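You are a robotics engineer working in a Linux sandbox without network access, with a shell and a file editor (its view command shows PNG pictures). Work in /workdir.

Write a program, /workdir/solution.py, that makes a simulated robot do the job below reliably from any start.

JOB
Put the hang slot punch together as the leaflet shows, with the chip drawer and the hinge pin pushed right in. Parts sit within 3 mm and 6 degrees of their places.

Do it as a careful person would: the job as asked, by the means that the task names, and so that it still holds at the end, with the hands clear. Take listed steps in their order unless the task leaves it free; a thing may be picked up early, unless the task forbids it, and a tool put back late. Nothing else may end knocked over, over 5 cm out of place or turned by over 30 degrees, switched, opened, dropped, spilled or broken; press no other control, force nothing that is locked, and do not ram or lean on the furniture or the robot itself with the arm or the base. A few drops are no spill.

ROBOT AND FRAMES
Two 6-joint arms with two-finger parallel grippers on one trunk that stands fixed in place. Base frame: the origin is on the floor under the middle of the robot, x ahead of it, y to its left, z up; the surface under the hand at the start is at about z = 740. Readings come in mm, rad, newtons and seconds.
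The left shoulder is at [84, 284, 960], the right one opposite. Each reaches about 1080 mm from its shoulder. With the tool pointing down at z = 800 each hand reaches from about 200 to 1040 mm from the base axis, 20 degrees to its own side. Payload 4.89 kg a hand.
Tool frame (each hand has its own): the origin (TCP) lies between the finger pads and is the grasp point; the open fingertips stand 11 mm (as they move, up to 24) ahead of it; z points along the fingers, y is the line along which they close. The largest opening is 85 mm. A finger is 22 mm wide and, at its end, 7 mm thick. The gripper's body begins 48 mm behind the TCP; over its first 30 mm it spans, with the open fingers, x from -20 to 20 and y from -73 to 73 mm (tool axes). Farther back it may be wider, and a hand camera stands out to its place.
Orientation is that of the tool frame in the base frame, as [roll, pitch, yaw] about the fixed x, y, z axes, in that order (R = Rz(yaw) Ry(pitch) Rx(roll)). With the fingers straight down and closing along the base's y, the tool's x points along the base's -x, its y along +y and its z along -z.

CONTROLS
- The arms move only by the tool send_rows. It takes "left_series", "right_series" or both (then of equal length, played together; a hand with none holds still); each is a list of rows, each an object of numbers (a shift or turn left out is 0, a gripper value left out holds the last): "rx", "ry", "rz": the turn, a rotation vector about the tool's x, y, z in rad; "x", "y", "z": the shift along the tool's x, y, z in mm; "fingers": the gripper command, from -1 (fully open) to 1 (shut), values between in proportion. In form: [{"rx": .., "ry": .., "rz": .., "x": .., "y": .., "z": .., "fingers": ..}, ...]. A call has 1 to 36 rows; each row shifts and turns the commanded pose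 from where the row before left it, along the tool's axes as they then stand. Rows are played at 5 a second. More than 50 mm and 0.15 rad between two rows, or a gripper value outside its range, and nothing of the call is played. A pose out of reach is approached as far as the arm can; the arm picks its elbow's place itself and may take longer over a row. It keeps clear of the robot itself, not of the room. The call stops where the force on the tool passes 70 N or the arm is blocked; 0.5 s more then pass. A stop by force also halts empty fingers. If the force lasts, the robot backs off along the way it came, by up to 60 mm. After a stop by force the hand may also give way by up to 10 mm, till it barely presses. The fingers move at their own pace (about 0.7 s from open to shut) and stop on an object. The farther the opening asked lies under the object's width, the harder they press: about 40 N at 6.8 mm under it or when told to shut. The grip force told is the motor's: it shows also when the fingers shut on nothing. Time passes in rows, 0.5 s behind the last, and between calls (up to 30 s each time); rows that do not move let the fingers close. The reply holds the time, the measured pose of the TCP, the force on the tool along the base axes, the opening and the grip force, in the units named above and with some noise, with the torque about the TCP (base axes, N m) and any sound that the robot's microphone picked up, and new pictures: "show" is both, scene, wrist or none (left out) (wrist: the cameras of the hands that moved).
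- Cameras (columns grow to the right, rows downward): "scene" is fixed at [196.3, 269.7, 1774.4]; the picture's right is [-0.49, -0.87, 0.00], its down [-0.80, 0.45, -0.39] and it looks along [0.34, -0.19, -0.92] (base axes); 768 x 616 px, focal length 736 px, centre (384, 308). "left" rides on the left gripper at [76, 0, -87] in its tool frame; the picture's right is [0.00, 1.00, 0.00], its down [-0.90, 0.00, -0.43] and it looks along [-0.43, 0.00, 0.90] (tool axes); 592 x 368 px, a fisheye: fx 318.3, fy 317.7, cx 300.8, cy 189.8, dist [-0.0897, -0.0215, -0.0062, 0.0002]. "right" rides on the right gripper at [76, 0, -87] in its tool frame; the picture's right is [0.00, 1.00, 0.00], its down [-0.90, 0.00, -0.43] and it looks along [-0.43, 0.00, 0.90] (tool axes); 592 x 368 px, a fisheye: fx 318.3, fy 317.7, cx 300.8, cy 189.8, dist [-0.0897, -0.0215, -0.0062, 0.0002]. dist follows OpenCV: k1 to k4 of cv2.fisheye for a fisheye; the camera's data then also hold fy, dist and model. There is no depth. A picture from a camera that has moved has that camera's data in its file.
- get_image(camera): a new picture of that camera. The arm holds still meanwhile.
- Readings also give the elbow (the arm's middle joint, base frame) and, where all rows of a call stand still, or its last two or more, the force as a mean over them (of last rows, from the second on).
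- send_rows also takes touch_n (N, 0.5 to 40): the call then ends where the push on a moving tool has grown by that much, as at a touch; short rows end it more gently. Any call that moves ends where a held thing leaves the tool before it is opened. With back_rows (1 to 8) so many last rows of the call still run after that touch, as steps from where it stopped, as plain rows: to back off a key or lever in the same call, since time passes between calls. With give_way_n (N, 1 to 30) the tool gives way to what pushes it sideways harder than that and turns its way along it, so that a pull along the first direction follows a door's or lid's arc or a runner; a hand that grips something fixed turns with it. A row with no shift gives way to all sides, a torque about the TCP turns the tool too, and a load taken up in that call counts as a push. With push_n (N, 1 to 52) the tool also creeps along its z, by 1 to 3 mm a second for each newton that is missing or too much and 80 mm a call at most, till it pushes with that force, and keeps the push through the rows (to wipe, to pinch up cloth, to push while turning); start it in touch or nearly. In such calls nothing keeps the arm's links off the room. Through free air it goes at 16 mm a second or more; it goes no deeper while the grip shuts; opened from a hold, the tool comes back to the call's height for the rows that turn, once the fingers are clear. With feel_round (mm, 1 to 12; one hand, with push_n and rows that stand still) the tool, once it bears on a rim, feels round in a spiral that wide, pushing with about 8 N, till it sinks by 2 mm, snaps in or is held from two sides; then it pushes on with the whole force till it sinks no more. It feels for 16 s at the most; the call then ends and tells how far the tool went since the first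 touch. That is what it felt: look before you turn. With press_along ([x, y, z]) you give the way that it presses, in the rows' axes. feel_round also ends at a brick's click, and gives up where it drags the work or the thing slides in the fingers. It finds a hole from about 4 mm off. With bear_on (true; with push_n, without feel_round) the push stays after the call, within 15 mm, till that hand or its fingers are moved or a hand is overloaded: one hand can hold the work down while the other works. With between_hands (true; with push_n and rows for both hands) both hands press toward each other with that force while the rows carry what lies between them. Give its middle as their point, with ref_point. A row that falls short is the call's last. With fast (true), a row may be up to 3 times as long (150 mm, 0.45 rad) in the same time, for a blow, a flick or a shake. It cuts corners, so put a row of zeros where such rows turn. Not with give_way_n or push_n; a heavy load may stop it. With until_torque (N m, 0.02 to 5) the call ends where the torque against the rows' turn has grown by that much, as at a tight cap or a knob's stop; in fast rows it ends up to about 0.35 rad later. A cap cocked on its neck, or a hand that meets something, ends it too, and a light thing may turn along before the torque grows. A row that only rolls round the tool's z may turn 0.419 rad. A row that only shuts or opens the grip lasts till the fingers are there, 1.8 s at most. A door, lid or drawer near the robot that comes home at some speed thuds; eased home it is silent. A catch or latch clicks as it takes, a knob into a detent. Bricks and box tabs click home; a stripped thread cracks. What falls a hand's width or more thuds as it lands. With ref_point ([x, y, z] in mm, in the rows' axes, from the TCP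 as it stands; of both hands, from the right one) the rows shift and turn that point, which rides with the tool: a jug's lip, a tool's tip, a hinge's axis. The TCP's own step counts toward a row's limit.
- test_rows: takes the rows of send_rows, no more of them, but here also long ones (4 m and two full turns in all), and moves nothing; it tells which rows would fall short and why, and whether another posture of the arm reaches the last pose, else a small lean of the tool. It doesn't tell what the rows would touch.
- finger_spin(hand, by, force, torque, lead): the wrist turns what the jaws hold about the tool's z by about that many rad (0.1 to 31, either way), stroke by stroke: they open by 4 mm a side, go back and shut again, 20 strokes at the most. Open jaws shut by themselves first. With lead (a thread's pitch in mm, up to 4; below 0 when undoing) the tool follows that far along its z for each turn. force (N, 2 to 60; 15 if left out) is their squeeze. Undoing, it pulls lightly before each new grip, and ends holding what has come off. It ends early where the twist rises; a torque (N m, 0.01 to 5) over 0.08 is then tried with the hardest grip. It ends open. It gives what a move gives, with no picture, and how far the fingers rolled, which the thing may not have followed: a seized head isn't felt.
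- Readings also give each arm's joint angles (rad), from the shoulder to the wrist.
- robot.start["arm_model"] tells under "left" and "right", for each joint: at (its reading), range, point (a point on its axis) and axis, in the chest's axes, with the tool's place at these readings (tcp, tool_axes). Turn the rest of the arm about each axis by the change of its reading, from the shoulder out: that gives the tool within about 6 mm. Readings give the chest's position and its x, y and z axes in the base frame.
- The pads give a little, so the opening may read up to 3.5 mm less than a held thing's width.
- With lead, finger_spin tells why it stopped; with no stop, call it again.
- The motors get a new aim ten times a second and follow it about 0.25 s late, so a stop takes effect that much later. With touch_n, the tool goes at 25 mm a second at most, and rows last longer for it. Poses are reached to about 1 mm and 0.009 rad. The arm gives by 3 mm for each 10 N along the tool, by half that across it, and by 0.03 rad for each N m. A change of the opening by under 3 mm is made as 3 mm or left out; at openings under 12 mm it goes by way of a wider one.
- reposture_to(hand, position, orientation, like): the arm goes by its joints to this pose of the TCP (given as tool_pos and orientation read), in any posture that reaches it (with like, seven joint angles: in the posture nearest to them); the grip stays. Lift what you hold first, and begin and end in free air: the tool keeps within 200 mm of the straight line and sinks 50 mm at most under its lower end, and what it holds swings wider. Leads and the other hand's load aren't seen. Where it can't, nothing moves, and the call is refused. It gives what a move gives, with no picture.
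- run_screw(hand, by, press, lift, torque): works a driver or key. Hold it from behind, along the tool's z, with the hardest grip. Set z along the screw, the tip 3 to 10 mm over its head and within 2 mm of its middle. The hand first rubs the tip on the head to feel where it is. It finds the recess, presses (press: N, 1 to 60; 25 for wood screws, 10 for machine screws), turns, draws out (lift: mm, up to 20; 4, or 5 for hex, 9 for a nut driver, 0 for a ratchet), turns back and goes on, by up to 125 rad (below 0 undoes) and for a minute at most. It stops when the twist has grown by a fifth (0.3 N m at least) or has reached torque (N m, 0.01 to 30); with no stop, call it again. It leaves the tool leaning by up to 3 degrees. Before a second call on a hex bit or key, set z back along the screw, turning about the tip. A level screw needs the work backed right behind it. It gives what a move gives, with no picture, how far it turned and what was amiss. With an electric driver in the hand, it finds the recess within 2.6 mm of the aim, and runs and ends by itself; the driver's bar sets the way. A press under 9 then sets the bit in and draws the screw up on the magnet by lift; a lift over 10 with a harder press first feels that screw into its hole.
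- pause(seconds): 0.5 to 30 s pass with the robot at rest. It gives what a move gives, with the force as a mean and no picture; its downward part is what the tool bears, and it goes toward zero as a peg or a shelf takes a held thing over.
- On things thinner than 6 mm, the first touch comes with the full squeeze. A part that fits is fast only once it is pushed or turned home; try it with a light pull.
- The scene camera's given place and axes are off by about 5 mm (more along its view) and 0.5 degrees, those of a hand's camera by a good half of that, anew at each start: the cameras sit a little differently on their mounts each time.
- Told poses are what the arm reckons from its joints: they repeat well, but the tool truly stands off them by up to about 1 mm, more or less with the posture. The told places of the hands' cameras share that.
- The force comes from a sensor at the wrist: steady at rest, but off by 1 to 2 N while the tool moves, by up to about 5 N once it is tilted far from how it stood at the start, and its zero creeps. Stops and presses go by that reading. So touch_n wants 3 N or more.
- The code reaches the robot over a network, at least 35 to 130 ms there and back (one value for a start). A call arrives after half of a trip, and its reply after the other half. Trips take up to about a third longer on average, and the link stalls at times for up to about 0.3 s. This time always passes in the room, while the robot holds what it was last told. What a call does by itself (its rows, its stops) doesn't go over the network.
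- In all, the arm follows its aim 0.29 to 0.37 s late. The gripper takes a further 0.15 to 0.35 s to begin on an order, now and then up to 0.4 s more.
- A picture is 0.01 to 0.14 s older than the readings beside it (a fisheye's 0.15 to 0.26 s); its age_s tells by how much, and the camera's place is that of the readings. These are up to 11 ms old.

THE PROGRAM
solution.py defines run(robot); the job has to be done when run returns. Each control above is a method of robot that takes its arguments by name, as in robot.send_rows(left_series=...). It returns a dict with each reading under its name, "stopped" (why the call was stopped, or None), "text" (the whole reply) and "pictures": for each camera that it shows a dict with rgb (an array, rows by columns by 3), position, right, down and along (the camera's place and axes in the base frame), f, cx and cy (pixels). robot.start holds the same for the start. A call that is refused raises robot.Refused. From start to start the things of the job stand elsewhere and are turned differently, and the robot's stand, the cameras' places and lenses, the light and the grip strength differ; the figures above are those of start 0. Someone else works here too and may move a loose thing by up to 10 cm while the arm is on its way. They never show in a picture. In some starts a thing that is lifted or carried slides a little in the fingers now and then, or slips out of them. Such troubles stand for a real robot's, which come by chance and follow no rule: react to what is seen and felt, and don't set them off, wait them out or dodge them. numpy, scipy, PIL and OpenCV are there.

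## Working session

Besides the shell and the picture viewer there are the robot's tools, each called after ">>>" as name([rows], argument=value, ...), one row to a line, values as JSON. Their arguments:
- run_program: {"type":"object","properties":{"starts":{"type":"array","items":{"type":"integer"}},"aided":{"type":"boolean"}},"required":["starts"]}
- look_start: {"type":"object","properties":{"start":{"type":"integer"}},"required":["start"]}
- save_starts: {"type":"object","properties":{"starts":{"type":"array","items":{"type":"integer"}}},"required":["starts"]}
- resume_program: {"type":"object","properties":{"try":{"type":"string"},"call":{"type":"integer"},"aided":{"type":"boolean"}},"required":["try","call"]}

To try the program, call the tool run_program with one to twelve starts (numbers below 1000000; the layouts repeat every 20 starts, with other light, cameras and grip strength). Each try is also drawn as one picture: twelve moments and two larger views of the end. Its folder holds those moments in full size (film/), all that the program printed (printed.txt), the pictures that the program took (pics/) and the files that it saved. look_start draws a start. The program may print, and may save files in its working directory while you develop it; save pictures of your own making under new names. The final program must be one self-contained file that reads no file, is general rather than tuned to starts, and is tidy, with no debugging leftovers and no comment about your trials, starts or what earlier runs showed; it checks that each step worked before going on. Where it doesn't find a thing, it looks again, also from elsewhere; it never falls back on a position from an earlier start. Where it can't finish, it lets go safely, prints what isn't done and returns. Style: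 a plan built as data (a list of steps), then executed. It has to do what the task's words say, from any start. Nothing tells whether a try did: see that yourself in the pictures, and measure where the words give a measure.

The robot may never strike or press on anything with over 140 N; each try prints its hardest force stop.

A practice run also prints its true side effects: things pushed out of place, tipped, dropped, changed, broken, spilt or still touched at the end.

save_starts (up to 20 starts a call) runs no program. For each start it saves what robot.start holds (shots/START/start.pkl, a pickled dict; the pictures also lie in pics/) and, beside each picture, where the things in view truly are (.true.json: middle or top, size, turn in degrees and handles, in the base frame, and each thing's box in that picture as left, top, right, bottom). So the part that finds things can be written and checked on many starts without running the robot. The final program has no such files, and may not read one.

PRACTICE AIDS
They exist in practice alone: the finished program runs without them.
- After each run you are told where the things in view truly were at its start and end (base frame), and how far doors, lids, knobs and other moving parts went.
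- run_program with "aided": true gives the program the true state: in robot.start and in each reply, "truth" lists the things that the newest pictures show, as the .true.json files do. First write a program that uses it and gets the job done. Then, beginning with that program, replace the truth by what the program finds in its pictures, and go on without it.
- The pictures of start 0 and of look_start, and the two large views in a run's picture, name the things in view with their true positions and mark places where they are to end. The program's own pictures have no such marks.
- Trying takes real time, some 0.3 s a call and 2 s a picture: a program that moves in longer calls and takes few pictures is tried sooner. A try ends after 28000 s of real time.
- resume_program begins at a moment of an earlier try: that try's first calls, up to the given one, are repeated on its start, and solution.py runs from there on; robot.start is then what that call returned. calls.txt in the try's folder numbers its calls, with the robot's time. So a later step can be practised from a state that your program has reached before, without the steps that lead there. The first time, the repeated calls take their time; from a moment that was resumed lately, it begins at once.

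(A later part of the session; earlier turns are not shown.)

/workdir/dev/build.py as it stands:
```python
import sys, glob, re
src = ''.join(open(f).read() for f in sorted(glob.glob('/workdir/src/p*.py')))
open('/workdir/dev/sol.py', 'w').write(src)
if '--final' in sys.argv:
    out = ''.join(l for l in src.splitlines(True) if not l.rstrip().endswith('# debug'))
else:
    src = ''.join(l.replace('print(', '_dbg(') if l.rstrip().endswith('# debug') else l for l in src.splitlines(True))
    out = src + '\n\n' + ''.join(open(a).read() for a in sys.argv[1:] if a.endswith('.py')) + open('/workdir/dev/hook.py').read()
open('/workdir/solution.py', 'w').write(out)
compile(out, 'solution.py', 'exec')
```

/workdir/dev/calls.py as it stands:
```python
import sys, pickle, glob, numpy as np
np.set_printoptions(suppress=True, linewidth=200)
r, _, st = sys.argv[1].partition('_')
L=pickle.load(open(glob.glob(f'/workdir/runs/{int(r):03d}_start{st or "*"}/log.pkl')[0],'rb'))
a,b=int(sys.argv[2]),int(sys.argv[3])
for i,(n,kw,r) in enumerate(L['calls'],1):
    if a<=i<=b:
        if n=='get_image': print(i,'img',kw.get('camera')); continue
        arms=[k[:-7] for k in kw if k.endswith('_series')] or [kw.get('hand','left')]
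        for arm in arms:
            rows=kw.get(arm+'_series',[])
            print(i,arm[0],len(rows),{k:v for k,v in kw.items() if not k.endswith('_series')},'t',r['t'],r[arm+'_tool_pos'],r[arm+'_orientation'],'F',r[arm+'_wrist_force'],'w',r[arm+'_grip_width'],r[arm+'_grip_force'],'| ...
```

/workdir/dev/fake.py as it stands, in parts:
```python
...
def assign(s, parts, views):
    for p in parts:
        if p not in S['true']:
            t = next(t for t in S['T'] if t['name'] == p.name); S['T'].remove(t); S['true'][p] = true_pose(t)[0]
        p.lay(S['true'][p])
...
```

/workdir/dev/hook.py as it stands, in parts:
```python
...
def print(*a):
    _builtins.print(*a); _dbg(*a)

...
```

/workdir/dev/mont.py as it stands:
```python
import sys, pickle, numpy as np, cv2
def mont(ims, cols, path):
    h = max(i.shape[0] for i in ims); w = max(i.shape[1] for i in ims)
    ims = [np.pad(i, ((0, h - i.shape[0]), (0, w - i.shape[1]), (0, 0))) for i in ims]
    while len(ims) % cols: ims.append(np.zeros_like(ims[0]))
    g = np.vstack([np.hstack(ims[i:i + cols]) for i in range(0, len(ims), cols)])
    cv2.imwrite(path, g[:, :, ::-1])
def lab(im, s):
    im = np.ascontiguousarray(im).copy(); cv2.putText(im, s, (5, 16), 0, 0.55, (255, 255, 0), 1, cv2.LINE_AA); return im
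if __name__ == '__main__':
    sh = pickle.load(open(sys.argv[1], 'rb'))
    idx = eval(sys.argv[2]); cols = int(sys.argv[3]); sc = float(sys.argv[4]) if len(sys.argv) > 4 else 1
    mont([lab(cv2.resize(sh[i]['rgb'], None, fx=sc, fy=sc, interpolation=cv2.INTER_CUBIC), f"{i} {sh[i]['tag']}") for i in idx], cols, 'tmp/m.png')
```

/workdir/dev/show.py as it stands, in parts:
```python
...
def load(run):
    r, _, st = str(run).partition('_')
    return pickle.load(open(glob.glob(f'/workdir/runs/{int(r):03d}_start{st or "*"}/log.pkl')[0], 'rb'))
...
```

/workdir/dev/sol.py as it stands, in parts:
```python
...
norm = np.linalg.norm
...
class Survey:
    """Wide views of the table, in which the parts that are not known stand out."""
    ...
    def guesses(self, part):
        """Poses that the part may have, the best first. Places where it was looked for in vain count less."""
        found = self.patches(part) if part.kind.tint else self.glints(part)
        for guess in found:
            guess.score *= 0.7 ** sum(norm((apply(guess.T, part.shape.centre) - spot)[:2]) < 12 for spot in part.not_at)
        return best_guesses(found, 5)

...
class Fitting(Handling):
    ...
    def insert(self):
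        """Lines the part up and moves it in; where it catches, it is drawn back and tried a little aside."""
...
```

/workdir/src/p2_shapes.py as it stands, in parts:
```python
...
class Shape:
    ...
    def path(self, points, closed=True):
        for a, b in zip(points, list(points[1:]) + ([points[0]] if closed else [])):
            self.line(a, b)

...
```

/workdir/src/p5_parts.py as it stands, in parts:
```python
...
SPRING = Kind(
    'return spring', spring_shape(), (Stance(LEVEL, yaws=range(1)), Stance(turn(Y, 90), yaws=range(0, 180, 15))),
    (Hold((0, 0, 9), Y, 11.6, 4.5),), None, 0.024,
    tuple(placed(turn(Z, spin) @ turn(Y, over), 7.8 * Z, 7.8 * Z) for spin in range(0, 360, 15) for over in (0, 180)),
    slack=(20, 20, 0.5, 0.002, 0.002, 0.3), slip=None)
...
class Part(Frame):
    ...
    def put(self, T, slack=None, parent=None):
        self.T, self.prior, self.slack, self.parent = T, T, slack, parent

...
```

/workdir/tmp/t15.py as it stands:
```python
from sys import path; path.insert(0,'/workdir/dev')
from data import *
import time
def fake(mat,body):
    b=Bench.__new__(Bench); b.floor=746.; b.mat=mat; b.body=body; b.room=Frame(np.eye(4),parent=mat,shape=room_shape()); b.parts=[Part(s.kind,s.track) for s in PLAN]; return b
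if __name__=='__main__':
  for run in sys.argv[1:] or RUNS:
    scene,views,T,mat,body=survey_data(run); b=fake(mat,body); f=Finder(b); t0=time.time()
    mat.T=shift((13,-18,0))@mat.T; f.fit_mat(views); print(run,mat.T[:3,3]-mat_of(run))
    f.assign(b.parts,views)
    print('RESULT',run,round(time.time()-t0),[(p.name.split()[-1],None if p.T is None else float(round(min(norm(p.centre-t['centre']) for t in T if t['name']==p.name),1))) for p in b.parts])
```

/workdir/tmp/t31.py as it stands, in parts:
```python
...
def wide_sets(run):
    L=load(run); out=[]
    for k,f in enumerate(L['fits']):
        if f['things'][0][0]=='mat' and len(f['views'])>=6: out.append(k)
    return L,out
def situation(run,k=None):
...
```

```bash
cd /workdir && cat tmp/t31.py | head -60; cat tmp/t39.py | head -40; grep -n "def fake" -A14 tmp/t*.py | head -30
```

```text
"""cache survey situations: views + mat + body + large parts as the program finds them"""
from sys import path, argv; path.insert(0,'/workdir/dev')
from data import *
import sol; sol.print=lambda *a:0
from t15 import fake
def wide_sets(run):
    L=load(run); out=[]
    for k,f in enumerate(L['fits']):
        if f['things'][0][0]=='mat' and len(f['views'])>=6: out.append(k)
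    return L,out
def situation(run,k=None):
    if k is None:
        scene,views,T,mat,body=survey_data(run); b=fake(mat,body); f=Finder(b); f.fit_mat(views)
    else:
        L=load(run); F=L['fits'][k]; views=[getview(L,i) for i,_ in F['views']]
        body=Part(BODY); body.put(next(T for n,T in F['blockers'] if 'body' in n)); b=fake(Frame(F['things'][0][1],shape=mat_shape()),body); f=Finder(b); f.fit_mat(views)
        T={}
        for i,_ in F['views']:
            for t in L['views'][i]['truth']: T[t['name'],tuple(t['centre'])]=t
        T=list(T.values())
    return b,f,views,T
if __name__=='__main__':
    cases=[(r,None) for r in RUNS]+[(r,k) for r in ('10_20','10_23','10_27','10_36') for k in wide_sets(r)[1][:2 if r in('10_36','10_27') else 1]]
    D={}
    for run,k in cases:
        b,f,views,T=situation(run,k)
        f.assign([p for p in b.parts if p.kind is not SPRING],views)
        D[run,k]=[None if p.T is None else p.world for p in b.parts]
        print(run,k,[(p.name.split()[-1],None if p.T is None else float(round(min([norm(p.centre-t['centre']) for t in T if t['name']==p.name],default=-1),1))) for p in b.parts if p.kind is not SPRING],flush=True)
    pickle.dump(D,open('/workdir/tmp/large.pkl','wb'))
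"""true close cases, several offsets"""
from t36 import *
from t17 import true_pose
rng=np.random.default_rng(1)
def all_cases():
    for run in ('10_20','10_23','10_27','10_36'):
        for L,idx,F,name,c,old,call in cases(run):
            if run=='10_23' and call>330: break
            truth=[t for i in idx for t in L['views'][i]['truth'] if t['name']==name and norm(c-t['centre'])<5]
            if truth and norm((c-[T for n,T in F['blockers'] if 'body' in n][0][:3,3])[:2])>40:
                yield f'{run}:{call}',(lambda L=L,idx=idx,F=F,name=name: setup(L,idx,F,name)[:3]),truth[-1]
    Ls={}
    for run,idx,name,t,m in pickle.load(open('/workdir/tmp/cases.pkl','rb')):
        L=Ls.get(run) or Ls.setdefault(run,load(run))
        def make(L=L,idx=idx,m=m,run=run,name=name):
            views=[getview(L,i) for i in idx]
            for v in views: v.mount.T=m
            mm=mat_of(run if run!='7' else '7_13'); body=Part(BODY); body.put(shift(mm+(42,0,0))); b=fake(Frame(shift(mm),shape=mat_shape()),body)
            return b,[q for q in b.parts if q.name==name][0],views
        yield f'{run}:{idx[0]}',make,t
if __name__=='__main__':
  for k,(tag,make,t) in enumerate(all_cases()):
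    if k%2!=int(argv[1]): continue
    out=[]; t0=time.time()
    for r in range(3):
        b,p,views=make()
        if r==2: p.stances=p.kind.stances
        sc=Finder(b).best_pose(p,views,np.array(t['centre'])+np.r_[rng.uniform(-7,7,2),0]); out.append((round(float(sc),2),round(float(norm(p.centre-t['centre'])),1)))
    S=[o[0] for o in out]
    print('BAD' if max(S)-min(S)>0.05 or min(S)<0.55 else 'ok',tag,p.name.split()[-1],out,round(time.time()-t0,1),flush=True)
tmp/t15.py:4:def fake(mat,body):
tmp/t15.py-5-    b=Bench.__new__(Bench); b.floor=746.; b.mat=mat; b.body=body; b.room=Frame(np.eye(4),parent=mat,shape=room_shape()); b.parts=[Part(s.kind,s.track) for s in PLAN]; return b
tmp/t15.py-6-if __name__=='__main__':
tmp/t15.py-7-  for run in sys.argv[1:] or RUNS:
tmp/t15.py-8-    scene,views,T,mat,body=survey_data(run); b=fake(mat,body); f=Finder(b); t0=time.time()
tmp/t15.py-9-    mat.T=shift((13,-18,0))@mat.T; f.fit_mat(views); print(run,mat.T[:3,3]-mat_of(run))
tmp/t15.py-10-    f.assign(b.parts,views)
tmp/t15.py-11-    print('RESULT',run,round(time.time()-t0),[(p.name.split()[-1],None if p.T is None else float(round(min(norm(p.centre-t['centre']) for t in T if t['name']==p.name),1))) for p in b.parts])
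```

```bash
cd /workdir && export OMP_NUM_THREADS=1 OPENBLAS_NUM_THREADS=1 && sed -i 's/b.parts=\[Part(s.kind,s.track) for s in PLAN\]; return b/b.rests=Frame(np.eye(4),parent=mat,shape=mat_shape(rim=False)); b.parts=[Part(s.kind,s.track) for s in PLAN]; return b/' tmp/t15.py && cat > tmp/t53.py <<'E'
"""initial surveys of logged runs: assign + glint lists"""
from t31 import *
for run in argv[1:]:
    L,ks=wide_sets(run); t0=time.time()
    b,f,views,T=situation(run,ks[0])
    f.assign(b.parts,views)
    print(run,round(time.time()-t0),[(p.name.split()[-1],None if p.T is None else float(round(min([norm(p.centre-t['centre']) for t in T if t['name']==p.name],default=-1),1))) for p in b.parts],flush=True)
    sp=[p for p in b.parts if p.kind is SPRING]
    for p in sp: p.put(None)
    true=[np.array(t['centre']) for t in T if 'spring' in t['name']]
    print('     ',*[f"{'*' if min(norm((g.T[:3,3]-t)[:2]) for t in true)<10 else (g.T[:3,3]-b.mat.T[:3,3])[:2].round()}{g.score:.2f}" for g in Survey(b,views).guesses(sp[0])],flush=True)
E
cd tmp; (python3 t53.py 13_88 13_80 13_81 13_82 13_83 13_84 > a.txt 2>&1 &); python3 t53.py 13_85 13_86 13_87 13_91 13_94 13_96 > b.txt 2>&1; sleep 8; cat a.txt b.txt
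```

```text
13_88 21 [('drawer', 1.7), ('plate', 1.4), ('block', 1.1), ('spring', 3.0), ('spring', 2.9), ('head', 1.1), ('lever', 1.6), ('pin', 0.8)]
      *0.86 *0.55 [   6. -102.]0.27 [160. 146.]0.26 [-110.  204.]0.22
13_80 20 [('drawer', 1.5), ('plate', 1.2), ('block', 0.9), ('spring', 2.8), ('spring', 2.2), ('head', 1.3), ('lever', 1.4), ('pin', 1.9)]
      *0.71 *0.67 [ 78. -74.]0.31 [-130. -138.]0.30 [-108.  204.]0.27
13_81 20 [('drawer', 0.8), ('plate', 1.5), ('block', 1.2), ('spring', 2.0), ('spring', 2.5), ('head', 0.7), ('lever', 1.0), ('pin', 1.0)]
      *0.62 *0.60 [94. 44.]0.33 [38. 44.]0.24 [-168. -206.]0.23
13_82 16 [('drawer', 2.1), ('plate', 4.8), ('block', 2.5), ('spring', 1.4), ('spring', 1.3), ('head', 1.4), ('lever', 1.8), ('pin', 1.4)]
      *0.79 *0.67 [188. 104.]0.28 [78. 48.]0.28
13_83 14 [('drawer', 0.6), ('plate', 0.9), ('block', 0.9), ('spring', 1.2), ('spring', 1.3), ('head', 0.7), ('lever', 1.0), ('pin', 13.5)]
      *1.31 *0.65 [96. 44.]0.33 [76. 46.]0.31 [  60. -306.]0.31
13_84 18 [('drawer', 0.1), ('plate', 5.2), ('block', 0.9), ('spring', 2.7), ('spring', 2.3), ('head', 0.6), ('lever', 1.8), ('pin', 1.6)]
      *0.73 *0.68 [92. 44.]0.30 [38. 46.]0.22 [-170.  -88.]0.21
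13_85 17 [('drawer', 1.7), ('plate', 1.1), ('block', 0.9), ('spring', 1.6), ('spring', 3.1), ('head', 1.5), ('lever', 3.9), ('pin', 1.7)]
      *1.12 *0.74 [96. 44.]0.24 [-108.  204.]0.24 [  22. -238.]0.23
13_86 21 [('drawer', 0.8), ('plate', 1.1), ('block', 1.2), ('spring', 1.9), ('spring', 1.2), ('head', 2.4), ('lever', 1.3), ('pin', 2.2)]
      *0.97 *0.95 [186. 144.]0.43 [70. 44.]0.36 [  64. -154.]0.28
13_87 22 [('drawer', 1.6), ('plate', 1.7), ('block', 1.1), ('spring', 2.7), ('spring', 4.0), ('head', 4.2), ('lever', 2.5), ('pin', 4.6)]
      *0.77 *0.64 [-168.   34.]0.33 [94. 44.]0.27 [-2. 44.]0.23
13_91 16 [('drawer', 1.0), ('plate', 1.2), ('block', 1.8), ('spring', 1.4), ('spring', 11.3), ('head', 1.3), ('lever', 1.2), ('pin', 3.1)]
      *0.85 *0.79 [ 78. 330.]0.38 [94. 44.]0.36 [-2. 42.]0.33
13_94 14 [('drawer', 1.1), ('plate', 6.0), ('block', 1.0), ('spring', 1.4), ('spring', 1.7), ('head', 1.1), ('lever', 2.3), ('pin', 1.6)]
      *1.19 *0.86 [-172.  -86.]0.44 [78. 50.]0.23 [  76. -188.]0.21
13_96 19 [('drawer', 1.4), ('plate', 0.6), ('block', 0.5), ('spring', 4.9), ('spring', 1.3), ('head', 1.0), ('lever', 0.7), ('pin', 3.3)]
      *0.74 *0.60 [78. 50.]0.34 [98. 44.]0.27 [58. 44.]0.26
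```

```bash
cd /workdir && python3 dev/build.py
```

```text
(no output)
```

>>> run_program(starts=[109,110,112,113,115,117,118,119,82,84,88,94], aided=true)

```text
start 109: the program ran to its end; ended at 630 s after 342 calls; force stops 0; side effects: none; picture: runs/015_start109/film.png
truly, at the start (base frame, mm): chip drawer middle [332.0, -86.0, 754.0], turned 69.0 degrees; die plate middle [344.0, 204.0, 756.0], turned -90.0 degrees; guide block middle [458.0, 204.0, 757.0], turned -90.0 degrees; return spring middle [381.0, 368.0, 754.0], turned -164.0 degrees; return spring middle [304.0, 292.0, 754.0], turned -117.0 degrees; punch head middle [461.0, 418.0, 754.0], turned -92.0 degrees; slot punch lever middle [457.0, -250.0, 753.0], turned -75.0 degrees; hinge pin middle [289.0, -330.0, 751.0], turned 43.0 degrees; punch leaflet middle [759.0, 18.0, 873.0], turned -96.0 degrees; slot punch body middle [474.0, 34.0, 781.0], turned -90.0 degrees; grey work mat middle [432.0, 34.0, 755.0], turned -90.0 degrees
truly, at the end (base frame, mm): chip drawer middle [455.0, 36.0, 756.0], turned -88.0 degrees; die plate middle [465.0, 49.0, 768.0], turned -88.0 degrees; guide block middle [468.0, 49.0, 775.0], turned -88.0 degrees; return spring middle [477.0, 67.0, 788.0], turned -114.0 degrees; punch head middle [473.0, 49.0, 791.0], turned -88.0 degrees; slot punch lever middle [473.0, 50.0, 808.0], turned -88.0 degrees; hinge pin middle [519.0, 44.0, 806.0], turned -89.0 degrees; slot punch body middle [474.0, 50.0, 781.0], turned -88.0 degrees
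The punch is put together.
cpu 50 pictures 79

start 110: the program ran to its end; ended at 687 s after 394 calls; force stops 0; side effects: none; picture: runs/015_start110/film.png
truly, at the start (base frame, mm): chip drawer middle [405.0, -147.0, 754.0], turned -140.0 degrees; die plate middle [444.0, 254.0, 756.0], turned -90.0 degrees; guide block middle [558.0, 254.0, 757.0], turned -90.0 degrees; return spring middle [541.0, 428.0, 754.0], turned 107.0 degrees; return spring middle [576.0, 186.0, 754.0], turned 128.0 degrees; punch head middle [450.0, 387.0, 765.0], turned -79.0 degrees; slot punch lever middle [442.0, -337.0, 750.0], turned 1.0 degrees; hinge pin middle [602.0, -200.0, 751.0], turned -116.0 degrees; slot punch body middle [574.0, 84.0, 781.0], turned -90.0 degrees; grey work mat middle [532.0, 84.0, 755.0], turned -90.0 degrees; punch leaflet middle [867.0, 19.0, 873.0], turned -103.0 degrees
truly, at the end (base frame, mm): chip drawer middle [555.0, 89.0, 756.0], turned -89.0 degrees; die plate middle [566.0, 102.0, 768.0], turned -89.0 degrees; guide block middle [570.0, 102.0, 775.0], turned -89.0 degrees; punch head middle [575.0, 102.0, 791.0], turned -89.0 degrees; slot punch lever middle [575.0, 102.0, 808.0], turned -89.0 degrees; hinge pin middle [621.0, 96.0, 806.0], turned -90.0 degrees
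The punch is put together.
cpu 69 pictures 93

start 112: the program ran to its end; ended at 705 s after 426 calls; force stops 0; side effects: none; picture: runs/015_start112/film.png
truly, at the start (base frame, mm): chip drawer middle [344.0, -182.0, 754.0], turned -97.0 degrees; die plate middle [394.0, 254.0, 756.0], turned -90.0 degrees; guide block middle [508.0, 254.0, 757.0], turned -90.0 degrees; return spring middle [419.0, 162.0, 754.0], turned 27.0 degrees; return spring middle [375.0, 383.0, 754.0], turned -71.0 degrees; punch head middle [545.0, 411.0, 754.0], turned -47.0 degrees; slot punch lever middle [495.0, -184.0, 753.0], turned 75.0 degrees; hinge pin middle [500.0, -281.0, 751.0], turned -179.0 degrees; slot punch body middle [524.0, 84.0, 781.0], turned -90.0 degrees; grey work mat middle [482.0, 84.0, 755.0], turned -90.0 degrees; punch leaflet middle [800.0, 169.0, 873.0], turned -94.0 degrees
truly, at the end (base frame, mm): chip drawer middle [505.0, 95.0, 756.0], turned -89.0 degrees; die plate middle [515.0, 107.0, 768.0], turned -89.0 degrees; guide block middle [519.0, 107.0, 775.0], turned -89.0 degrees; return spring middle [530.0, 90.0, 788.0], turned 33.0 degrees; punch head middle [524.0, 107.0, 791.0], turned -89.0 degrees; slot punch lever middle [524.0, 108.0, 808.0], turned -89.0 degrees; hinge pin middle [570.0, 101.0, 806.0], turned -90.0 degrees; slot punch body middle [525.0, 108.0, 781.0], turned -89.0 degrees
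die plate: the left arm was stopped: stopped in row 5 (left hand): the held thing left the tool; the commanded pose is now the measured one
punch head: the left arm was stopped: stopped in row 6 (left hand): the held thing left the tool; the commanded pose is now the measured one
The punch is put together.
cpu 57 pictures 99

start 113: the program ran to its end; ended at 772 s after 429 calls; force stops 0; side effects: none; picture: runs/015_start113/film.png
truly, at the start (base frame, mm): chip drawer middle [584.0, -304.0, 754.0], turned -6.0 degrees; die plate middle [444.0, 154.0, 756.0], turned -90.0 degrees; guide block middle [558.0, 154.0, 757.0], turned -90.0 degrees; return spring middle [650.0, 261.0, 754.0], turned -63.0 degrees; return spring middle [447.0, 213.0, 754.0], turned -101.0 degrees; punch head middle [544.0, 342.0, 754.0], turned -123.0 degrees; slot punch lever middle [412.0, -64.0, 753.0], turned 83.0 degrees; hinge pin middle [426.0, -421.0, 749.0], turned 169.0 degrees; slot punch body middle [574.0, -16.0, 781.0], turned -90.0 degrees; grey work mat middle [532.0, -16.0, 755.0], turned -90.0 degrees; punch leaflet middle [823.0, -100.0, 873.0], turned -90.0 degrees
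truly, at the end (base frame, mm): chip drawer middle [555.0, -14.0, 756.0], turned -89.0 degrees; die plate middle [565.0, -2.0, 768.0], turned -89.0 degrees; guide block middle [570.0, -2.0, 775.0], turned -89.0 degrees; punch head middle [575.0, -2.0, 791.0], turned -89.0 degrees; slot punch lever middle [574.0, -2.0, 808.0], turned -89.0 degrees; hinge pin middle [620.0, -8.0, 806.0], turned -90.0 degrees
die plate: the left arm was stopped: stopped in row 5 (left hand): the held thing left the tool; the commanded pose is now the measured one
hinge pin: the right arm was stopped: stopped in row 19 (right hand): the held thing left the tool; the commanded pose is now the measured one
The punch is put together.
cpu 92 pictures 103

start 115: the program ran to its end; ended at 702 s after 379 calls; force stops 0; side effects: none; picture: runs/015_start115/film.png
truly, at the start (base frame, mm): chip drawer middle [309.0, -214.0, 754.0], turned -119.0 degrees; die plate middle [394.0, 204.0, 756.0], turned -90.0 degrees; guide block middle [508.0, 204.0, 757.0], turned -90.0 degrees; return spring middle [492.0, 328.0, 754.0], turned 47.0 degrees; return spring middle [446.0, 379.0, 754.0], turned 119.0 degrees; punch head middle [391.0, 76.0, 754.0], turned 9.0 degrees; slot punch lever middle [387.0, -332.0, 753.0], turned 94.0 degrees; hinge pin middle [497.0, -258.0, 751.0], turned 168.0 degrees; slot punch body middle [524.0, 34.0, 781.0], turned -90.0 degrees; grey work mat middle [482.0, 34.0, 755.0], turned -90.0 degrees; punch leaflet middle [812.0, -1.0, 873.0], turned -84.0 degrees
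truly, at the end (base frame, mm): chip drawer middle [506.0, 38.0, 756.0], turned -89.0 degrees; die plate middle [516.0, 51.0, 768.0], turned -89.0 degrees; guide block middle [520.0, 51.0, 775.0], turned -89.0 degrees; punch head middle [525.0, 51.0, 791.0], turned -89.0 degrees; slot punch lever middle [525.0, 51.0, 808.0], turned -89.0 degrees; hinge pin middle [571.0, 45.0, 806.0], turned -90.0 degrees; slot punch body middle [526.0, 52.0, 781.0], turned -89.0 degrees
last look at the drawer: the chip drawer does not sit in its place
The punch is put together.
cpu 57 pictures 86

start 117: the program ran to its end; ended at 635 s after 353 calls; force stops 0; side effects: none; picture: runs/015_start117/film.png
truly, at the start (base frame, mm): chip drawer middle [383.0, -155.0, 754.0], turned 75.0 degrees; die plate middle [444.0, 304.0, 756.0], turned -90.0 degrees; guide block middle [558.0, 304.0, 757.0], turned -90.0 degrees; return spring middle [464.0, 193.0, 754.0], turned -117.0 degrees; return spring middle [384.0, 296.0, 754.0], turned 180.0 degrees; punch head middle [650.0, 441.0, 754.0], turned -65.0 degrees; slot punch lever middle [481.0, -273.0, 752.0], turned 85.0 degrees; hinge pin middle [522.0, -194.0, 751.0], turned -168.0 degrees; slot punch body middle [574.0, 134.0, 781.0], turned -90.0 degrees; grey work mat middle [532.0, 134.0, 755.0], turned -90.0 degrees; punch leaflet middle [870.0, 142.0, 873.0], turned -89.0 degrees
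truly, at the end (base frame, mm): chip drawer middle [556.0, 138.0, 756.0], turned -88.0 degrees; die plate middle [566.0, 152.0, 768.0], turned -88.0 degrees; guide block middle [571.0, 152.0, 775.0], turned -88.0 degrees; punch head middle [576.0, 152.0, 791.0], turned -88.0 degrees; slot punch lever middle [575.0, 152.0, 808.0], turned -88.0 degrees; hinge pin middle [622.0, 146.0, 806.0], turned -89.0 degrees
The punch is put together.
cpu 42 pictures 81

start 118: the program ran to its end; ended at 607 s after 349 calls; force stops 0; side effects: none; picture: runs/015_start118/film.png
truly, at the start (base frame, mm): chip drawer middle [396.0, -200.0, 754.0], turned -17.0 degrees; die plate middle [444.0, 154.0, 756.0], turned -90.0 degrees; guide block middle [558.0, 154.0, 757.0], turned -90.0 degrees; return spring middle [499.0, 125.0, 754.0], turned 115.0 degrees; return spring middle [603.0, 136.0, 754.0], turned 22.0 degrees; punch head middle [624.0, 331.0, 754.0], turned -31.0 degrees; slot punch lever middle [512.0, -401.0, 753.0], turned 63.0 degrees; hinge pin middle [488.0, -291.0, 751.0], turned 17.0 degrees; slot punch body middle [574.0, -16.0, 781.0], turned -90.0 degrees; grey work mat middle [532.0, -16.0, 755.0], turned -90.0 degrees; punch leaflet middle [845.0, -49.0, 873.0], turned -91.0 degrees
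truly, at the end (base frame, mm): chip drawer middle [554.0, -14.0, 756.0], turned -89.0 degrees; die plate middle [565.0, -1.0, 768.0], turned -89.0 degrees; guide block middle [568.0, -1.0, 775.0], turned -89.0 degrees; punch head middle [573.0, -1.0, 791.0], turned -89.0 degrees; slot punch lever middle [573.0, -1.0, 808.0], turned -89.0 degrees; hinge pin middle [619.0, -8.0, 806.0], turned -90.0 degrees
The punch is put together.
cpu 51 pictures 81

start 119: the program ran to its end; ended at 893 s after 502 calls; force stops 0; side effects: none; picture: runs/015_start119/film.png
truly, at the start (base frame, mm): chip drawer middle [526.0, -185.0, 754.0], turned 108.0 degrees; die plate middle [344.0, 254.0, 756.0], turned -90.0 degrees; guide block middle [458.0, 254.0, 757.0], turned -90.0 degrees; return spring middle [510.0, 391.0, 754.0], turned 132.0 degrees; return spring middle [526.0, 431.0, 754.0], turned -136.0 degrees; punch head middle [327.0, 62.0, 754.0], turned -102.0 degrees; slot punch lever middle [320.0, -58.0, 753.0], turned 54.0 degrees; hinge pin middle [304.0, -309.0, 751.0], turned 3.0 degrees; punch leaflet middle [761.0, 64.0, 873.0], turned -91.0 degrees; slot punch body middle [474.0, 84.0, 781.0], turned -90.0 degrees; grey work mat middle [432.0, 84.0, 755.0], turned -90.0 degrees
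truly, at the end (base frame, mm): chip drawer middle [454.0, 85.0, 756.0], turned -89.0 degrees; die plate middle [464.0, 98.0, 768.0], turned -89.0 degrees; guide block middle [468.0, 98.0, 775.0], turned -89.0 degrees; punch head middle [473.0, 98.0, 791.0], turned -89.0 degrees; slot punch lever middle [473.0, 98.0, 808.0], turned -89.0 degrees; hinge pin middle [519.0, 92.0, 806.0], turned -89.0 degrees; slot punch body middle [474.0, 98.0, 781.0], turned -89.0 degrees
die plate: the die plate has slipped out of the fingers
guide block: the left arm was stopped: stopped in row 6 (left hand): the held thing left the tool; the commanded pose is now the measured one
return spring: the left arm was stopped: stopped in row 10 (left hand): the held thing left the tool; the commanded pose is now the measured one
hinge pin: the fingers missed the hinge pin
hinge pin: the fingers missed the hinge pin
The punch is put together.
cpu 95 pictures 114

start 82: the program ran to its end; ended at 635 s after 356 calls; force stops 0; side effects: none; picture: runs/015_start82/film.png
truly, at the start (base frame, mm): chip drawer middle [491.0, -131.0, 754.0], turned -8.0 degrees; die plate middle [344.0, 154.0, 756.0], turned -90.0 degrees; guide block middle [458.0, 154.0, 757.0], turned -90.0 degrees; return spring middle [284.0, 255.0, 754.0], turned -158.0 degrees; return spring middle [441.0, 84.0, 754.0], turned 32.0 degrees; punch head middle [393.0, 352.0, 754.0], turned -40.0 degrees; slot punch lever middle [325.0, 5.0, 753.0], turned 68.0 degrees; hinge pin middle [328.0, -135.0, 751.0], turned -53.0 degrees; punch leaflet middle [758.0, -101.0, 873.0], turned -79.0 degrees; slot punch body middle [474.0, -16.0, 781.0], turned -90.0 degrees; grey work mat middle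 [432.0, -16.0, 755.0], turned -90.0 degrees
truly, at the end (base frame, mm): chip drawer middle [455.0, -15.0, 756.0], turned -89.0 degrees; die plate middle [466.0, -2.0, 768.0], turned -90.0 degrees; guide block middle [470.0, -2.0, 775.0], turned -90.0 degrees; punch head middle [474.0, -2.0, 791.0], turned -90.0 degrees; slot punch lever middle [474.0, -2.0, 808.0], turned -90.0 degrees; hinge pin middle [520.0, -9.0, 806.0], turned -90.0 degrees; slot punch body middle [475.0, -2.0, 781.0], turned -90.0 degrees
The punch is put together.
cpu 46 pictures 85

start 84: the program ran to its end; ended at 633 s after 367 calls; force stops 0; side effects: none; picture: runs/015_start84/film.png
truly, at the start (base frame, mm): chip drawer middle [336.0, -278.0, 754.0], turned -167.0 degrees; die plate middle [394.0, 154.0, 756.0], turned -90.0 degrees; guide block middle [508.0, 154.0, 757.0], turned -90.0 degrees; return spring middle [434.0, -12.0, 754.0], turned -171.0 degrees; return spring middle [365.0, 85.0, 754.0], turned 9.0 degrees; punch head middle [375.0, 280.0, 754.0], turned 124.0 degrees; slot punch lever middle [314.0, -168.0, 753.0], turned 6.0 degrees; hinge pin middle [553.0, -338.0, 751.0], turned 178.0 degrees; slot punch body middle [524.0, -16.0, 781.0], turned -90.0 degrees; grey work mat middle [482.0, -16.0, 755.0], turned -90.0 degrees; punch leaflet middle [776.0, -81.0, 873.0], turned -92.0 degrees
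truly, at the end (base frame, mm): chip drawer middle [507.0, -14.0, 756.0], turned -89.0 degrees; die plate middle [517.0, -1.0, 768.0], turned -89.0 degrees; guide block middle [521.0, -1.0, 775.0], turned -89.0 degrees; punch head middle [526.0, -1.0, 791.0], turned -89.0 degrees; slot punch lever middle [525.0, -1.0, 808.0], turned -89.0 degrees; hinge pin middle [572.0, -7.0, 806.0], turned -90.0 degrees
The punch is put together.
cpu 48 pictures 85

start 88: the program ran to its end; ended at 724 s after 393 calls; force stops 0; side effects: none; picture: runs/015_start88/film.png
truly, at the start (base frame, mm): chip drawer middle [394.0, -137.0, 754.0], turned -144.0 degrees; die plate middle [344.0, 154.0, 756.0], turned -90.0 degrees; guide block middle [458.0, 154.0, 757.0], turned -90.0 degrees; return spring middle [264.0, 157.0, 754.0], turned 43.0 degrees; return spring middle [372.0, 3.0, 754.0], turned 100.0 degrees; punch head middle [581.0, 83.0, 754.0], turned -131.0 degrees; slot punch lever middle [563.0, -149.0, 753.0], turned -171.0 degrees; hinge pin middle [391.0, -284.0, 751.0], turned 137.0 degrees; punch leaflet middle [759.0, 1.0, 873.0], turned -95.0 degrees; slot punch body middle [474.0, -16.0, 781.0], turned -90.0 degrees; grey work mat middle [432.0, -16.0, 755.0], turned -90.0 degrees
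truly, at the end (base frame, mm): chip drawer middle [455.0, -13.0, 756.0], turned -89.0 degrees; die plate middle [465.0, -1.0, 768.0], turned -89.0 degrees; guide block middle [469.0, -1.0, 775.0], turned -89.0 degrees; punch head middle [474.0, -1.0, 791.0], turned -89.0 degrees; slot punch lever middle [474.0, -1.0, 808.0], turned -89.0 degrees; hinge pin middle [520.0, -7.0, 806.0], turned -90.0 degrees; slot punch body middle [475.0, 0.0, 781.0], turned -89.0 degrees
die plate: the left arm was stopped: stopped in row 12 (left hand): the held thing left the tool; the commanded pose is now the measured one
punch head: the left arm was stopped: stopped in row 10 (left hand): the held thing left the tool; the commanded pose is now the measured one
The punch is put together.
cpu 59 pictures 91

start 94: the program ran to its end; ended at 700 s after 410 calls; force stops 0; side effects: none; picture: runs/015_start94/film.png
truly, at the start (base frame, mm): chip drawer middle [227.0, -140.0, 754.0], turned 142.0 degrees; die plate middle [294.0, 154.0, 756.0], turned -90.0 degrees; guide block middle [408.0, 154.0, 757.0], turned -90.0 degrees; return spring middle [385.0, 76.0, 754.0], turned 53.0 degrees; return spring middle [415.0, 336.0, 754.0], turned 66.0 degrees; punch head middle [480.0, 277.0, 754.0], turned -28.0 degrees; slot punch lever middle [506.0, -211.0, 753.0], turned 124.0 degrees; hinge pin middle [376.0, -232.0, 751.0], turned -16.0 degrees; punch leaflet middle [709.0, -87.0, 873.0], turned -84.0 degrees; slot punch body middle [424.0, -16.0, 781.0], turned -90.0 degrees; grey work mat middle [382.0, -16.0, 755.0], turned -90.0 degrees
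truly, at the end (base frame, mm): chip drawer middle [404.0, -13.0, 756.0], turned -89.0 degrees; die plate middle [414.0, 0.0, 768.0], turned -89.0 degrees; guide block middle [418.0, 0.0, 775.0], turned -89.0 degrees; punch head middle [423.0, 0.0, 791.0], turned -89.0 degrees; slot punch lever middle [423.0, 0.0, 808.0], turned -89.0 degrees; hinge pin middle [469.0, -6.0, 806.0], turned -90.0 degrees; slot punch body middle [424.0, 0.0, 781.0], turned -89.0 degrees; punch leaflet middle [709.0, -87.0, 873.0], turned -84.0 degrees
die plate: the left arm was stopped: stopped in row 9 (left hand): the held thing left the tool; the commanded pose is now the measured one
The punch is put together.
cpu 56 pictures 90
```

```bash
cd /workdir; grep -h -A2 "  rock" runs/015_start*/debug.txt | grep -E "rock|gap" | cut -c1-130; echo; grep -A14 "last look" runs/015_start115/debug.txt | cut -c1-200 | head -30; echo; awk '/== hinge/{f=1} f' runs/015_start119/debug.txt | cut -c1-180 | head -40; grep -c refused runs/015_start*/debug.txt
```

```text
[276]   rock True 13.5 [-0.4 -0.4 -0.2] 0.5 None
[277]   gap -0.4 force [-1.2 -0.3  3.9] [-0.4  0.8 -0.4] free
[303]   rock True 12.0 [ 0.9 -1.2  0.3] -0.5 None
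[304]   gap 0.5 force [-0.1 -1.4  5. ] [-0.1 -0.6  1.3] free
[361]   rock True 13.0 [ 0.5 -0.3 -0.6] -0.8 None
[362]   gap -0.0 force [0.1 0.2 0.2] [ 2.1 -1.2  0.1] STOP
[306]   rock True 12.5 [-0.2  0.2 -0.6] -0.5 None
[307]   gap -0.2 force [-0.7 -0.1  3.8] [-0.4  0.6  0.6] free
[307]   rock True 12.2 [ 0.1 -0.6  0. ] 0.3 None
[308]   gap -0.2 force [0.2 0.  3.3] [0.5 0.9 0. ] free
[286]   rock True 12.3 [ 0.1 -0.2 -0.4] 0.0 None
[287]   gap -0.8 force [-1.6 -0.1  2.6] [-0.6  1.4  1.1] free
[284]   rock True 12.1 [ 0.4 -0.4 -0.6] -0.5 None
[285]   gap 0.2 force [-0.6 -0.9  3.4] [ 1.5 -1.1 -0.1] free
[389]   rock True 12.2 [-0.1  0.9  0.2] -0.6 None
[390]   gap 1.1 force [-0.3  0.2 -1.4] [-0.9  0.2 -0.6] STOP
[293]   rock True 11.8 [-0.6 -0.3  0.4] -0.5 None
[294]   gap -0.7 force [-0.6  0.   2.5] [ 2.6  0.3 -1.1] free
[301]   rock True 12.8 [ 0.8  0.7 -0.3] -0.6 None
[302]   gap 0.4 force [0.1 0.2 0.8] [ 0.3 -0.9  0.6] STOP
[330]   rock True 12.5 [ 0.1 -0.1 -0.7] -1.1 None
[331]   gap -0.1 force [-0.4  0.   0.9] [-0.9  0.1 -1.5] STOP
[344]   rock True 12.5 [-0.7  0.   0.3] 0.6 None
[345]   gap -0.3 force [-1.   0.3  1.5] [-0.4  0.   1.6] STOP

[363] == last look at the drawer
[371]   track chip drawer [0.56 0.65 0.28 0.18 0.18 0.12] [-0.502 -2.441 -0.039  0.    -0.    -0.001]
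[371]   inspect chip drawer 0.65 [0.15 0.21] [2.441 0.504 0.001] [0.69 0.66] [526.716  51.578 745.66    0.001   0.002   0.011]
[371] last look at the drawer: the chip drawer does not sit in its place
[371] == chip drawer
[378]   track chip drawer [0.44 0.28 0.14 0.12 0.16 0.05 0.08 0.04 0.04 0.01 0.01 0.05] [-0.089 -0.326  0.256 -0.001  0.    -0.   ]
[378] found chip drawer [505.5  38.2 756.5] [ 0.001 -0.     1.   ] 1 [0.29 0.42] 0.61
[378] == clearing the left hand
[378] == clearing the right hand
[379] The punch is put together.
[379] cpu 57 pictures 86

[394] == hinge pin
[402] found hinge pin [ 303.1 -308.4  751.9] [-0.008 -0.031  0.999] -86 [0.48 0.58] 0.5
[403]    grasp cost 97.5
[405] pick right [ 263.4 -304.1  775.7] [-0.31  0.22  0.  ] 3 (0, -10, 0) 33.6 moved [-0.1  0.8 -0.3] [0.48 0.58 0.36]
[411] grip 0.0 15.8 [0.4 2.  5.3] [ 0.483 -0.     0.256 -0.     0.001 -0.   ]
[411] hinge pin: the fingers missed the hinge pin
[413] == hinge pin
[419] found hinge pin [ 303.  -310.6  751.5] [ 0.102 -0.127  0.987] 96 [0.57 0.39] 0.43
[425]        hinge pin [ 335. -309.  746.] 0.082 [ 302. -310.  751.] 0.5 cover 0.44
[425]        hinge pin [ 243. -123.  746.] 0.054 [ 224. -146.  757.] 0.24 cover 0.08
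[425]        hinge pin [ 485. -367.  746.] 0.03 [ 477. -364.  745.] 0.02 cover 0.0
[425]        hinge pin [ 243. -485.  746.] 0.03 [ 222. -436.  745.] 0.12 cover 0.0
[425]        hinge pin [ 347. -179.  746.] 0.022 [ 300. -218.  751.] 0.17 cover 0.0
[425]        hinge pin [ 349. -307.  746.] 0.019 [ 302. -310.  751.] 0.5 cover 0.44
[425]    likely [([302.0, -310.0, 751.0], 0.35), ([224.0, -146.0, 757.0], 0.15), ([300.0, -218.0, 751.0], 0.09), ([222.0, -436.0, 745.0], 0.06), ([477.0, -364.0, 745.0], 0.01)]
[431] found hinge pin [ 302.8 -312.8  751.8] [0.061 0.021 0.998] -89 [0.61 0.45] 0.49
[432]    grasp cost 145.5
[434] pick right [ 252.  -303.4  770.3] [-0.48  0.19  0.  ] -2 (0, -16, 0) 33.6 moved [ 0.3  0.3 -0.1] [0.61 0.45 0.53]
[440] grip 0.0 21.0 [0.4 1.5 0.7] [ 0.111 -0.     1.129  0.     0.003 -0.   ]
[440] hinge pin: the fingers missed the hinge pin
[442] == hinge pin
[448] found hinge pin [ 304.9 -311.3  750.1] [-0.06  -0.074  0.995] 90 [0.58 0.72] 0.61
[450]    grasp cost 2.4
[452] pick right [ 346.  -309.3  771.5] [-0.07  0.03  0.  ] 1 (0, -10, 0) 33.6 moved [-0.4  0.3 -0.7] [0.57 0.72 0.49]
[457] grip 14.0 25.7 [ 0.6 -0.1  0.8] [-0.197 -0.    -0.385 -0.     0.002 -0.   ]
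[463]   measure [0.5  0.47] slip [-0.636 -0.255 -1.365 -0.     0.043  0.007] body [0.73 0.73] [471.756  91.676 745.671   0.     -0.001  -0.008]
[466]   off [-0.48   6.798 -6.17  -0.045 -0.005  0.014] left [-0.91  -1.445  0.387  0.001  0.003 -0.005]
[468]   measure [0.55 0.47] slip [-0.118 -0.212  0.26  -0.     0.     0.002] body [0.68 0.7 ] [471.988  91.382 746.005   0.     -0.     -0.008]
[471]   off [ 1.37   1.255  0.191 -0.001 -0.002  0.008] left [-1.373 -2.045  0.41   0.001  0.002 -0.008]
[474]   gap 78.7 force [ 0.2  0.3 -0.7] [-1.2  1.6 -0.3] free
[475]   gap 70.4 force [ 2.4  0.2 -1. ] [-1.3  1.4 -0.3] free
[476]   gap 6.5 force [ 3.  -1.3 -1. ] [-1.2  1.6 -0.2] free
[482]   push 7.6 [ 1.4 -2.1 -0.7] [-2.   2.8 -1.2] [516.  155.6 825.8] stopped in row 27 (right hand): the force on the tool changed by as much as was asked; the commanded pose now
[491]   track hinge pin [0.67 0.33 0.2  0.14 0.09 0.09] [-0.375 -0.291 -0.223  0.     0.    -0.   ]
[491]   inspect hinge pin 0.67 [0.12 0.17] [0.291 0.436 0.   ] [0.68 0.63] [471.888  97.591 745.676   0.001   0.001   0.022]
[491] == last look at the drawer
[499]   track chip drawer [0.64 0.33 0.22 0.13 0.16 0.09] [-0.264 -1.415  0.441 -0.001 -0.    -0.   ]
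[499]   inspect chip drawer 0.64 [0.11 0.21] [1.415 0.514 0.001] [0.71 0.65] [472.09   97.468 745.619  -0.001  -0.001   0.016]
[499] == clearing the left hand
[500] == clearing the right hand
runs/015_start109/debug.txt:0
runs/015_start110/debug.txt:0
runs/015_start112/debug.txt:0
runs/015_start113/debug.txt:0
runs/015_start115/debug.txt:0
runs/015_start117/debug.txt:0
runs/015_start118/debug.txt:0
runs/015_start119/debug.txt:0
runs/015_start82/debug.txt:0
runs/015_start84/debug.txt:0
runs/015_start88/debug.txt:0
runs/015_start94/debug.txt:19
```

```bash
cd /workdir && export OMP_NUM_THREADS=1 OPENBLAS_NUM_THREADS=1 && for f in runs/015_start*/debug.txt; do echo $f $(grep "inspect chip" $f | sed -E 's/.*inspect [a-z ]+ ([0-9.]+) \[[^]]*\] \[([^]]*)\].*/\1: \2 |/') $(grep "  push" $f | cut -c1-22); done; cat > tmp/t54.py <<'E'
import sys; sys.path.insert(0,'/workdir/dev')
from show import *
for run in sys.argv[1:]:
    L=load(run); last=None; out=[]
    for i,(n,kw,r) in enumerate(L['calls'],1):
        T={t['name']:t for t in r.get('truth') or []}
        if 'chip drawer' in T and 'slot punch body' in T:
            d,b=T['chip drawer'],T['slot punch body']; k=(d['centre'][1]-b['centre'][1],b['centre'][1],b['yaw'],b['tilt'])
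            if abs(k[0])<20 and k!=last: out.append(f'{i}:{k[0]:.0f}(y{k[1]:.0f} w{k[2]:.0f} t{k[3]})')
            last=k
    print(run,*out)
E
python3 tmp/t54.py 15_115 15_109 15_119 15_117; python3 dev/calls.py 15_115 345 358 | cut -c1-250
```

```text
runs/015_start109/debug.txt 0.72: 0.594 0.513 0.001 | 0.73: 1.236 0.474 0.001 | [89] push 9.0 [-1.1 [322] push 9.4 [ 0.6
runs/015_start110/debug.txt 0.75: 0.57 0.171 0. | 0.53: 0.191 0.434 0.001 | [102] push 10.0 [ 2. [375] push 10.1 [ 3.
runs/015_start112/debug.txt 0.7: 0.594 0.286 0.001 | 0.51: -0.182 0.475 0.001 | [114] push 8.6 [ 0.7 [407] push 8.1 [ 1.7
runs/015_start113/debug.txt 0.7: 0.616 0.441 0.001 | 0.72: 1.168 0.345 0.001 | [93] push 9.5 [-0.7 [410] push 7.8 [-0.1
runs/015_start115/debug.txt 0.75: 0.479 0.251 0.001 | 0.65: 2.441 0.504 0.001 | [120] push 11.6 [-0. [353] push 9.3 [ 0.8
runs/015_start117/debug.txt 0.74: 0.623 0.23 0. | 0.67: 1.324 0.365 0.001 | [94] push 10.1 [ 0.5 [333] push 9.5 [ 1.2
runs/015_start118/debug.txt 0.77: 0.491 0.431 0.001 | 0.74: 1.122 0.416 0. | [92] push 9.3 [ 1.1 [329] push 9.1 [ 0.9
runs/015_start119/debug.txt 0.7: 0.715 0.234 0. | 0.62: 0.861 0.31 0.001 | 0.64: 1.415 0.514 0.001 | [92] push 8.4 [ 0. [482] push 7.6 [ 1.4
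runs/015_start82/debug.txt 0.77: 0.732 0.321 0.001 | 0.68: 0.979 0.339 0.001 | [107] push 10.1 [ 1. [337] push 7.7 [ 2.4
runs/015_start84/debug.txt 0.73: 0.675 0.475 0.001 | 0.69: 1.346 0.537 0.001 | [111] push 10.6 [ 0. [347] push 9.4 [ 1.8
runs/015_start88/debug.txt 0.72: 0.629 0.397 0.001 | 0.63: 1.175 0.367 0.001 | [92] push 8.6 [-0.6 [374] push 8.3 [ 0.9
runs/015_start94/debug.txt 0.72: 0.678 0.404 0.001 | 0.7: 1.163 0.403 0.001 | [121] push 12.2 [ 0. [391] push 6.9 [ 0.3
15_115 120:-12(y45 w-91 t0) 121:-11(y44 w-91 t0) 353:-14(y52 w-89 t0)
15_109 83:-16(y34 w-90 t0) 89:-12(y43 w-90 t0) 90:-11(y42 w-90 t0) 124:-12(y42 w-90 t0) 322:-14(y50 w-88 t0)
15_119 87:-19(y84 w-90 t0) 92:-12(y92 w-90 t0) 389:-12(y92 w-91 t0) 482:-13(y98 w-89 t0)
15_117 88:-19(y134 w-90 t0) 94:-11(y144 w-90 t0) 95:-12(y144 w-90 t0) 333:-14(y152 w-88 t0)
345 r 9 {'touch_n': 10} t 626.9 [568.3, -77.9, 824.4] [3.136, -0.119, 1.557] F [-0.9, -0.5, 0.9] w 13.6 22.7 | oF [1.0, -0.1, -0.7] 
346 r 31 {'touch_n': 16} t 633.8 [569.2, -11.5, 825.3] [3.135, -0.108, 1.557] F [0.2, -1.2, -1.8] w 13.6 22.9 | oF [0.7, -0.1, -0.6] 
347 r 1 {} t 635.1 [569.4, -11.5, 825.7] [3.138, -0.117, 1.555] F [-0.5, -0.7, 0.3] w 24.9 0.1 | oF [0.6, -0.1, -0.6] 
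348 r 5 {} t 637.0 [569.5, -15.9, 867.8] [3.138, -0.117, 1.555] F [-0.9, -0.8, 0.3] w 24.9 0.1 | oF [0.6, -0.1, -0.4] 
349 r 2 {} t 638.1 [569.3, -39.2, 867.6] [3.138, -0.117, 1.557] F [0.0, 0.2, 0.5] w 24.9 0.1 | oF [0.9, -0.1, -0.5] 
350 r 2 {} t 639.2 [569.0, -41.5, 865.4] [-3.141, -0.105, 1.555] F [-0.8, -0.6, 0.4] w 24.9 0.2 | oF [0.8, -0.1, -0.8] 
351 r 31 {} t 646.6 [567.3, -48.2, 825.8] [3.142, 0.262, -1.579] F [-0.6, 0.1, 0.9] w 0.0 19.0 | oF [0.4, -0.2, -0.4] 
352 r 5 {'touch_n': 15} t 648.4 [567.5, -36.5, 825.5] [3.142, 0.262, -1.579] F [-0.9, -0.5, -0.5] w 0.0 19.0 | oF [0.4, -0.1, -0.3] 
353 r 30 {'touch_n': 30.0} t 654.6 [569.9, -16.6, 825.9] [3.14, 0.239, -1.585] F [0.8, -2.6, 0.3] w 0.0 12.8 | oF [-0.5, 2.3, 0.3] stopped in row 28 (right hand): the force on the tool changed by as much as was asked; the commanded pose now 
354 r 8 {} t 657.0 [566.7, -47.4, 824.8] [-3.14, 0.276, -1.569] F [-0.5, -0.5, 0.4] w 0.0 19.2 | oF [-0.4, 2.3, 0.3] 
355 l 5 {} t 658.7 [569.7, 123.5, 825.2] [-3.142, 0.361, 1.573] F [0.7, -0.7, -0.4] w 10.3 0.0 | oF [-0.5, -0.3, 0.4] 
356 l 3 {} t 660.0 [568.6, 116.0, 823.9] [-3.142, 0.38, 1.564] F [1.0, 0.2, -0.4] w 10.3 0.1 | oF [-0.4, -0.4, 0.3] Traceback (most recent call last):
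  File "/workdir/dev/calls.py", line 12, in <module>
    print(i,arm[0],len(rows),{k:v for k,v in kw.items() if not k.endswith('_series')},'t',r['t'],r[arm+'_tool_pos'],r[arm+'_orientation'],'F',r[arm+'_wrist_force'],'w',r[arm+'_grip_width'],r[arm+'_grip_force'],'| oF',r[('left' if arm=='right' else 'right')+'_wrist_force'],(r['stopped'] or '')[:110])
                                                                                          ~^^^^^
KeyError: 't'
```

```bash
cd /workdir && export OMP_NUM_THREADS=1 OPENBLAS_NUM_THREADS=1 && grep -h "heard" runs/015_start*/debug.txt | sed -E 's/^\[[0-9]+\]//' | sort | uniq -c; python3 dev/show.py 15_119 | grep -E "pin" | grep -E "call (399|398|400|397|416|428|445) " | cut -c1-260
```

```text
      1     !! heard: thud
f497 [93, 94] ['pin'] call 399 0.46 0.45 0.31 0.36 0.32 0.62 0.51 0.53 0.60 0.39 0.53 
f508 [93, 94, 95] ['pin'] call 399 0.47 
f509 [96, 97] ['pin'] call 416 0.44 0.38 0.39 0.37 0.33 0.32 0.27 0.48 0.48 0.39 0.48 0.48 0.40 0.48 
f559 [100, 101] ['pin'] call 428 0.47 0.51 0.39 0.49 0.29 0.33 0.35 0.52 0.55 0.55 0.55 0.55 0.45 0.53 
f573 [100, 101, 102] ['pin'] call 428 0.53 
f574 [103, 104] ['pin'] call 445 0.48 0.44 0.34 0.30 0.46 0.31 0.39 0.64 0.55 0.60 0.65 0.57 0.35 0.65 
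f588 [103, 104, 105] ['pin'] call 445 0.59 
```

```bash
cd /workdir && export OMP_NUM_THREADS=1 OPENBLAS_NUM_THREADS=1 && python3 dev/show.py 15_119 502,507,572,587 4
```

```text
(no output)
```

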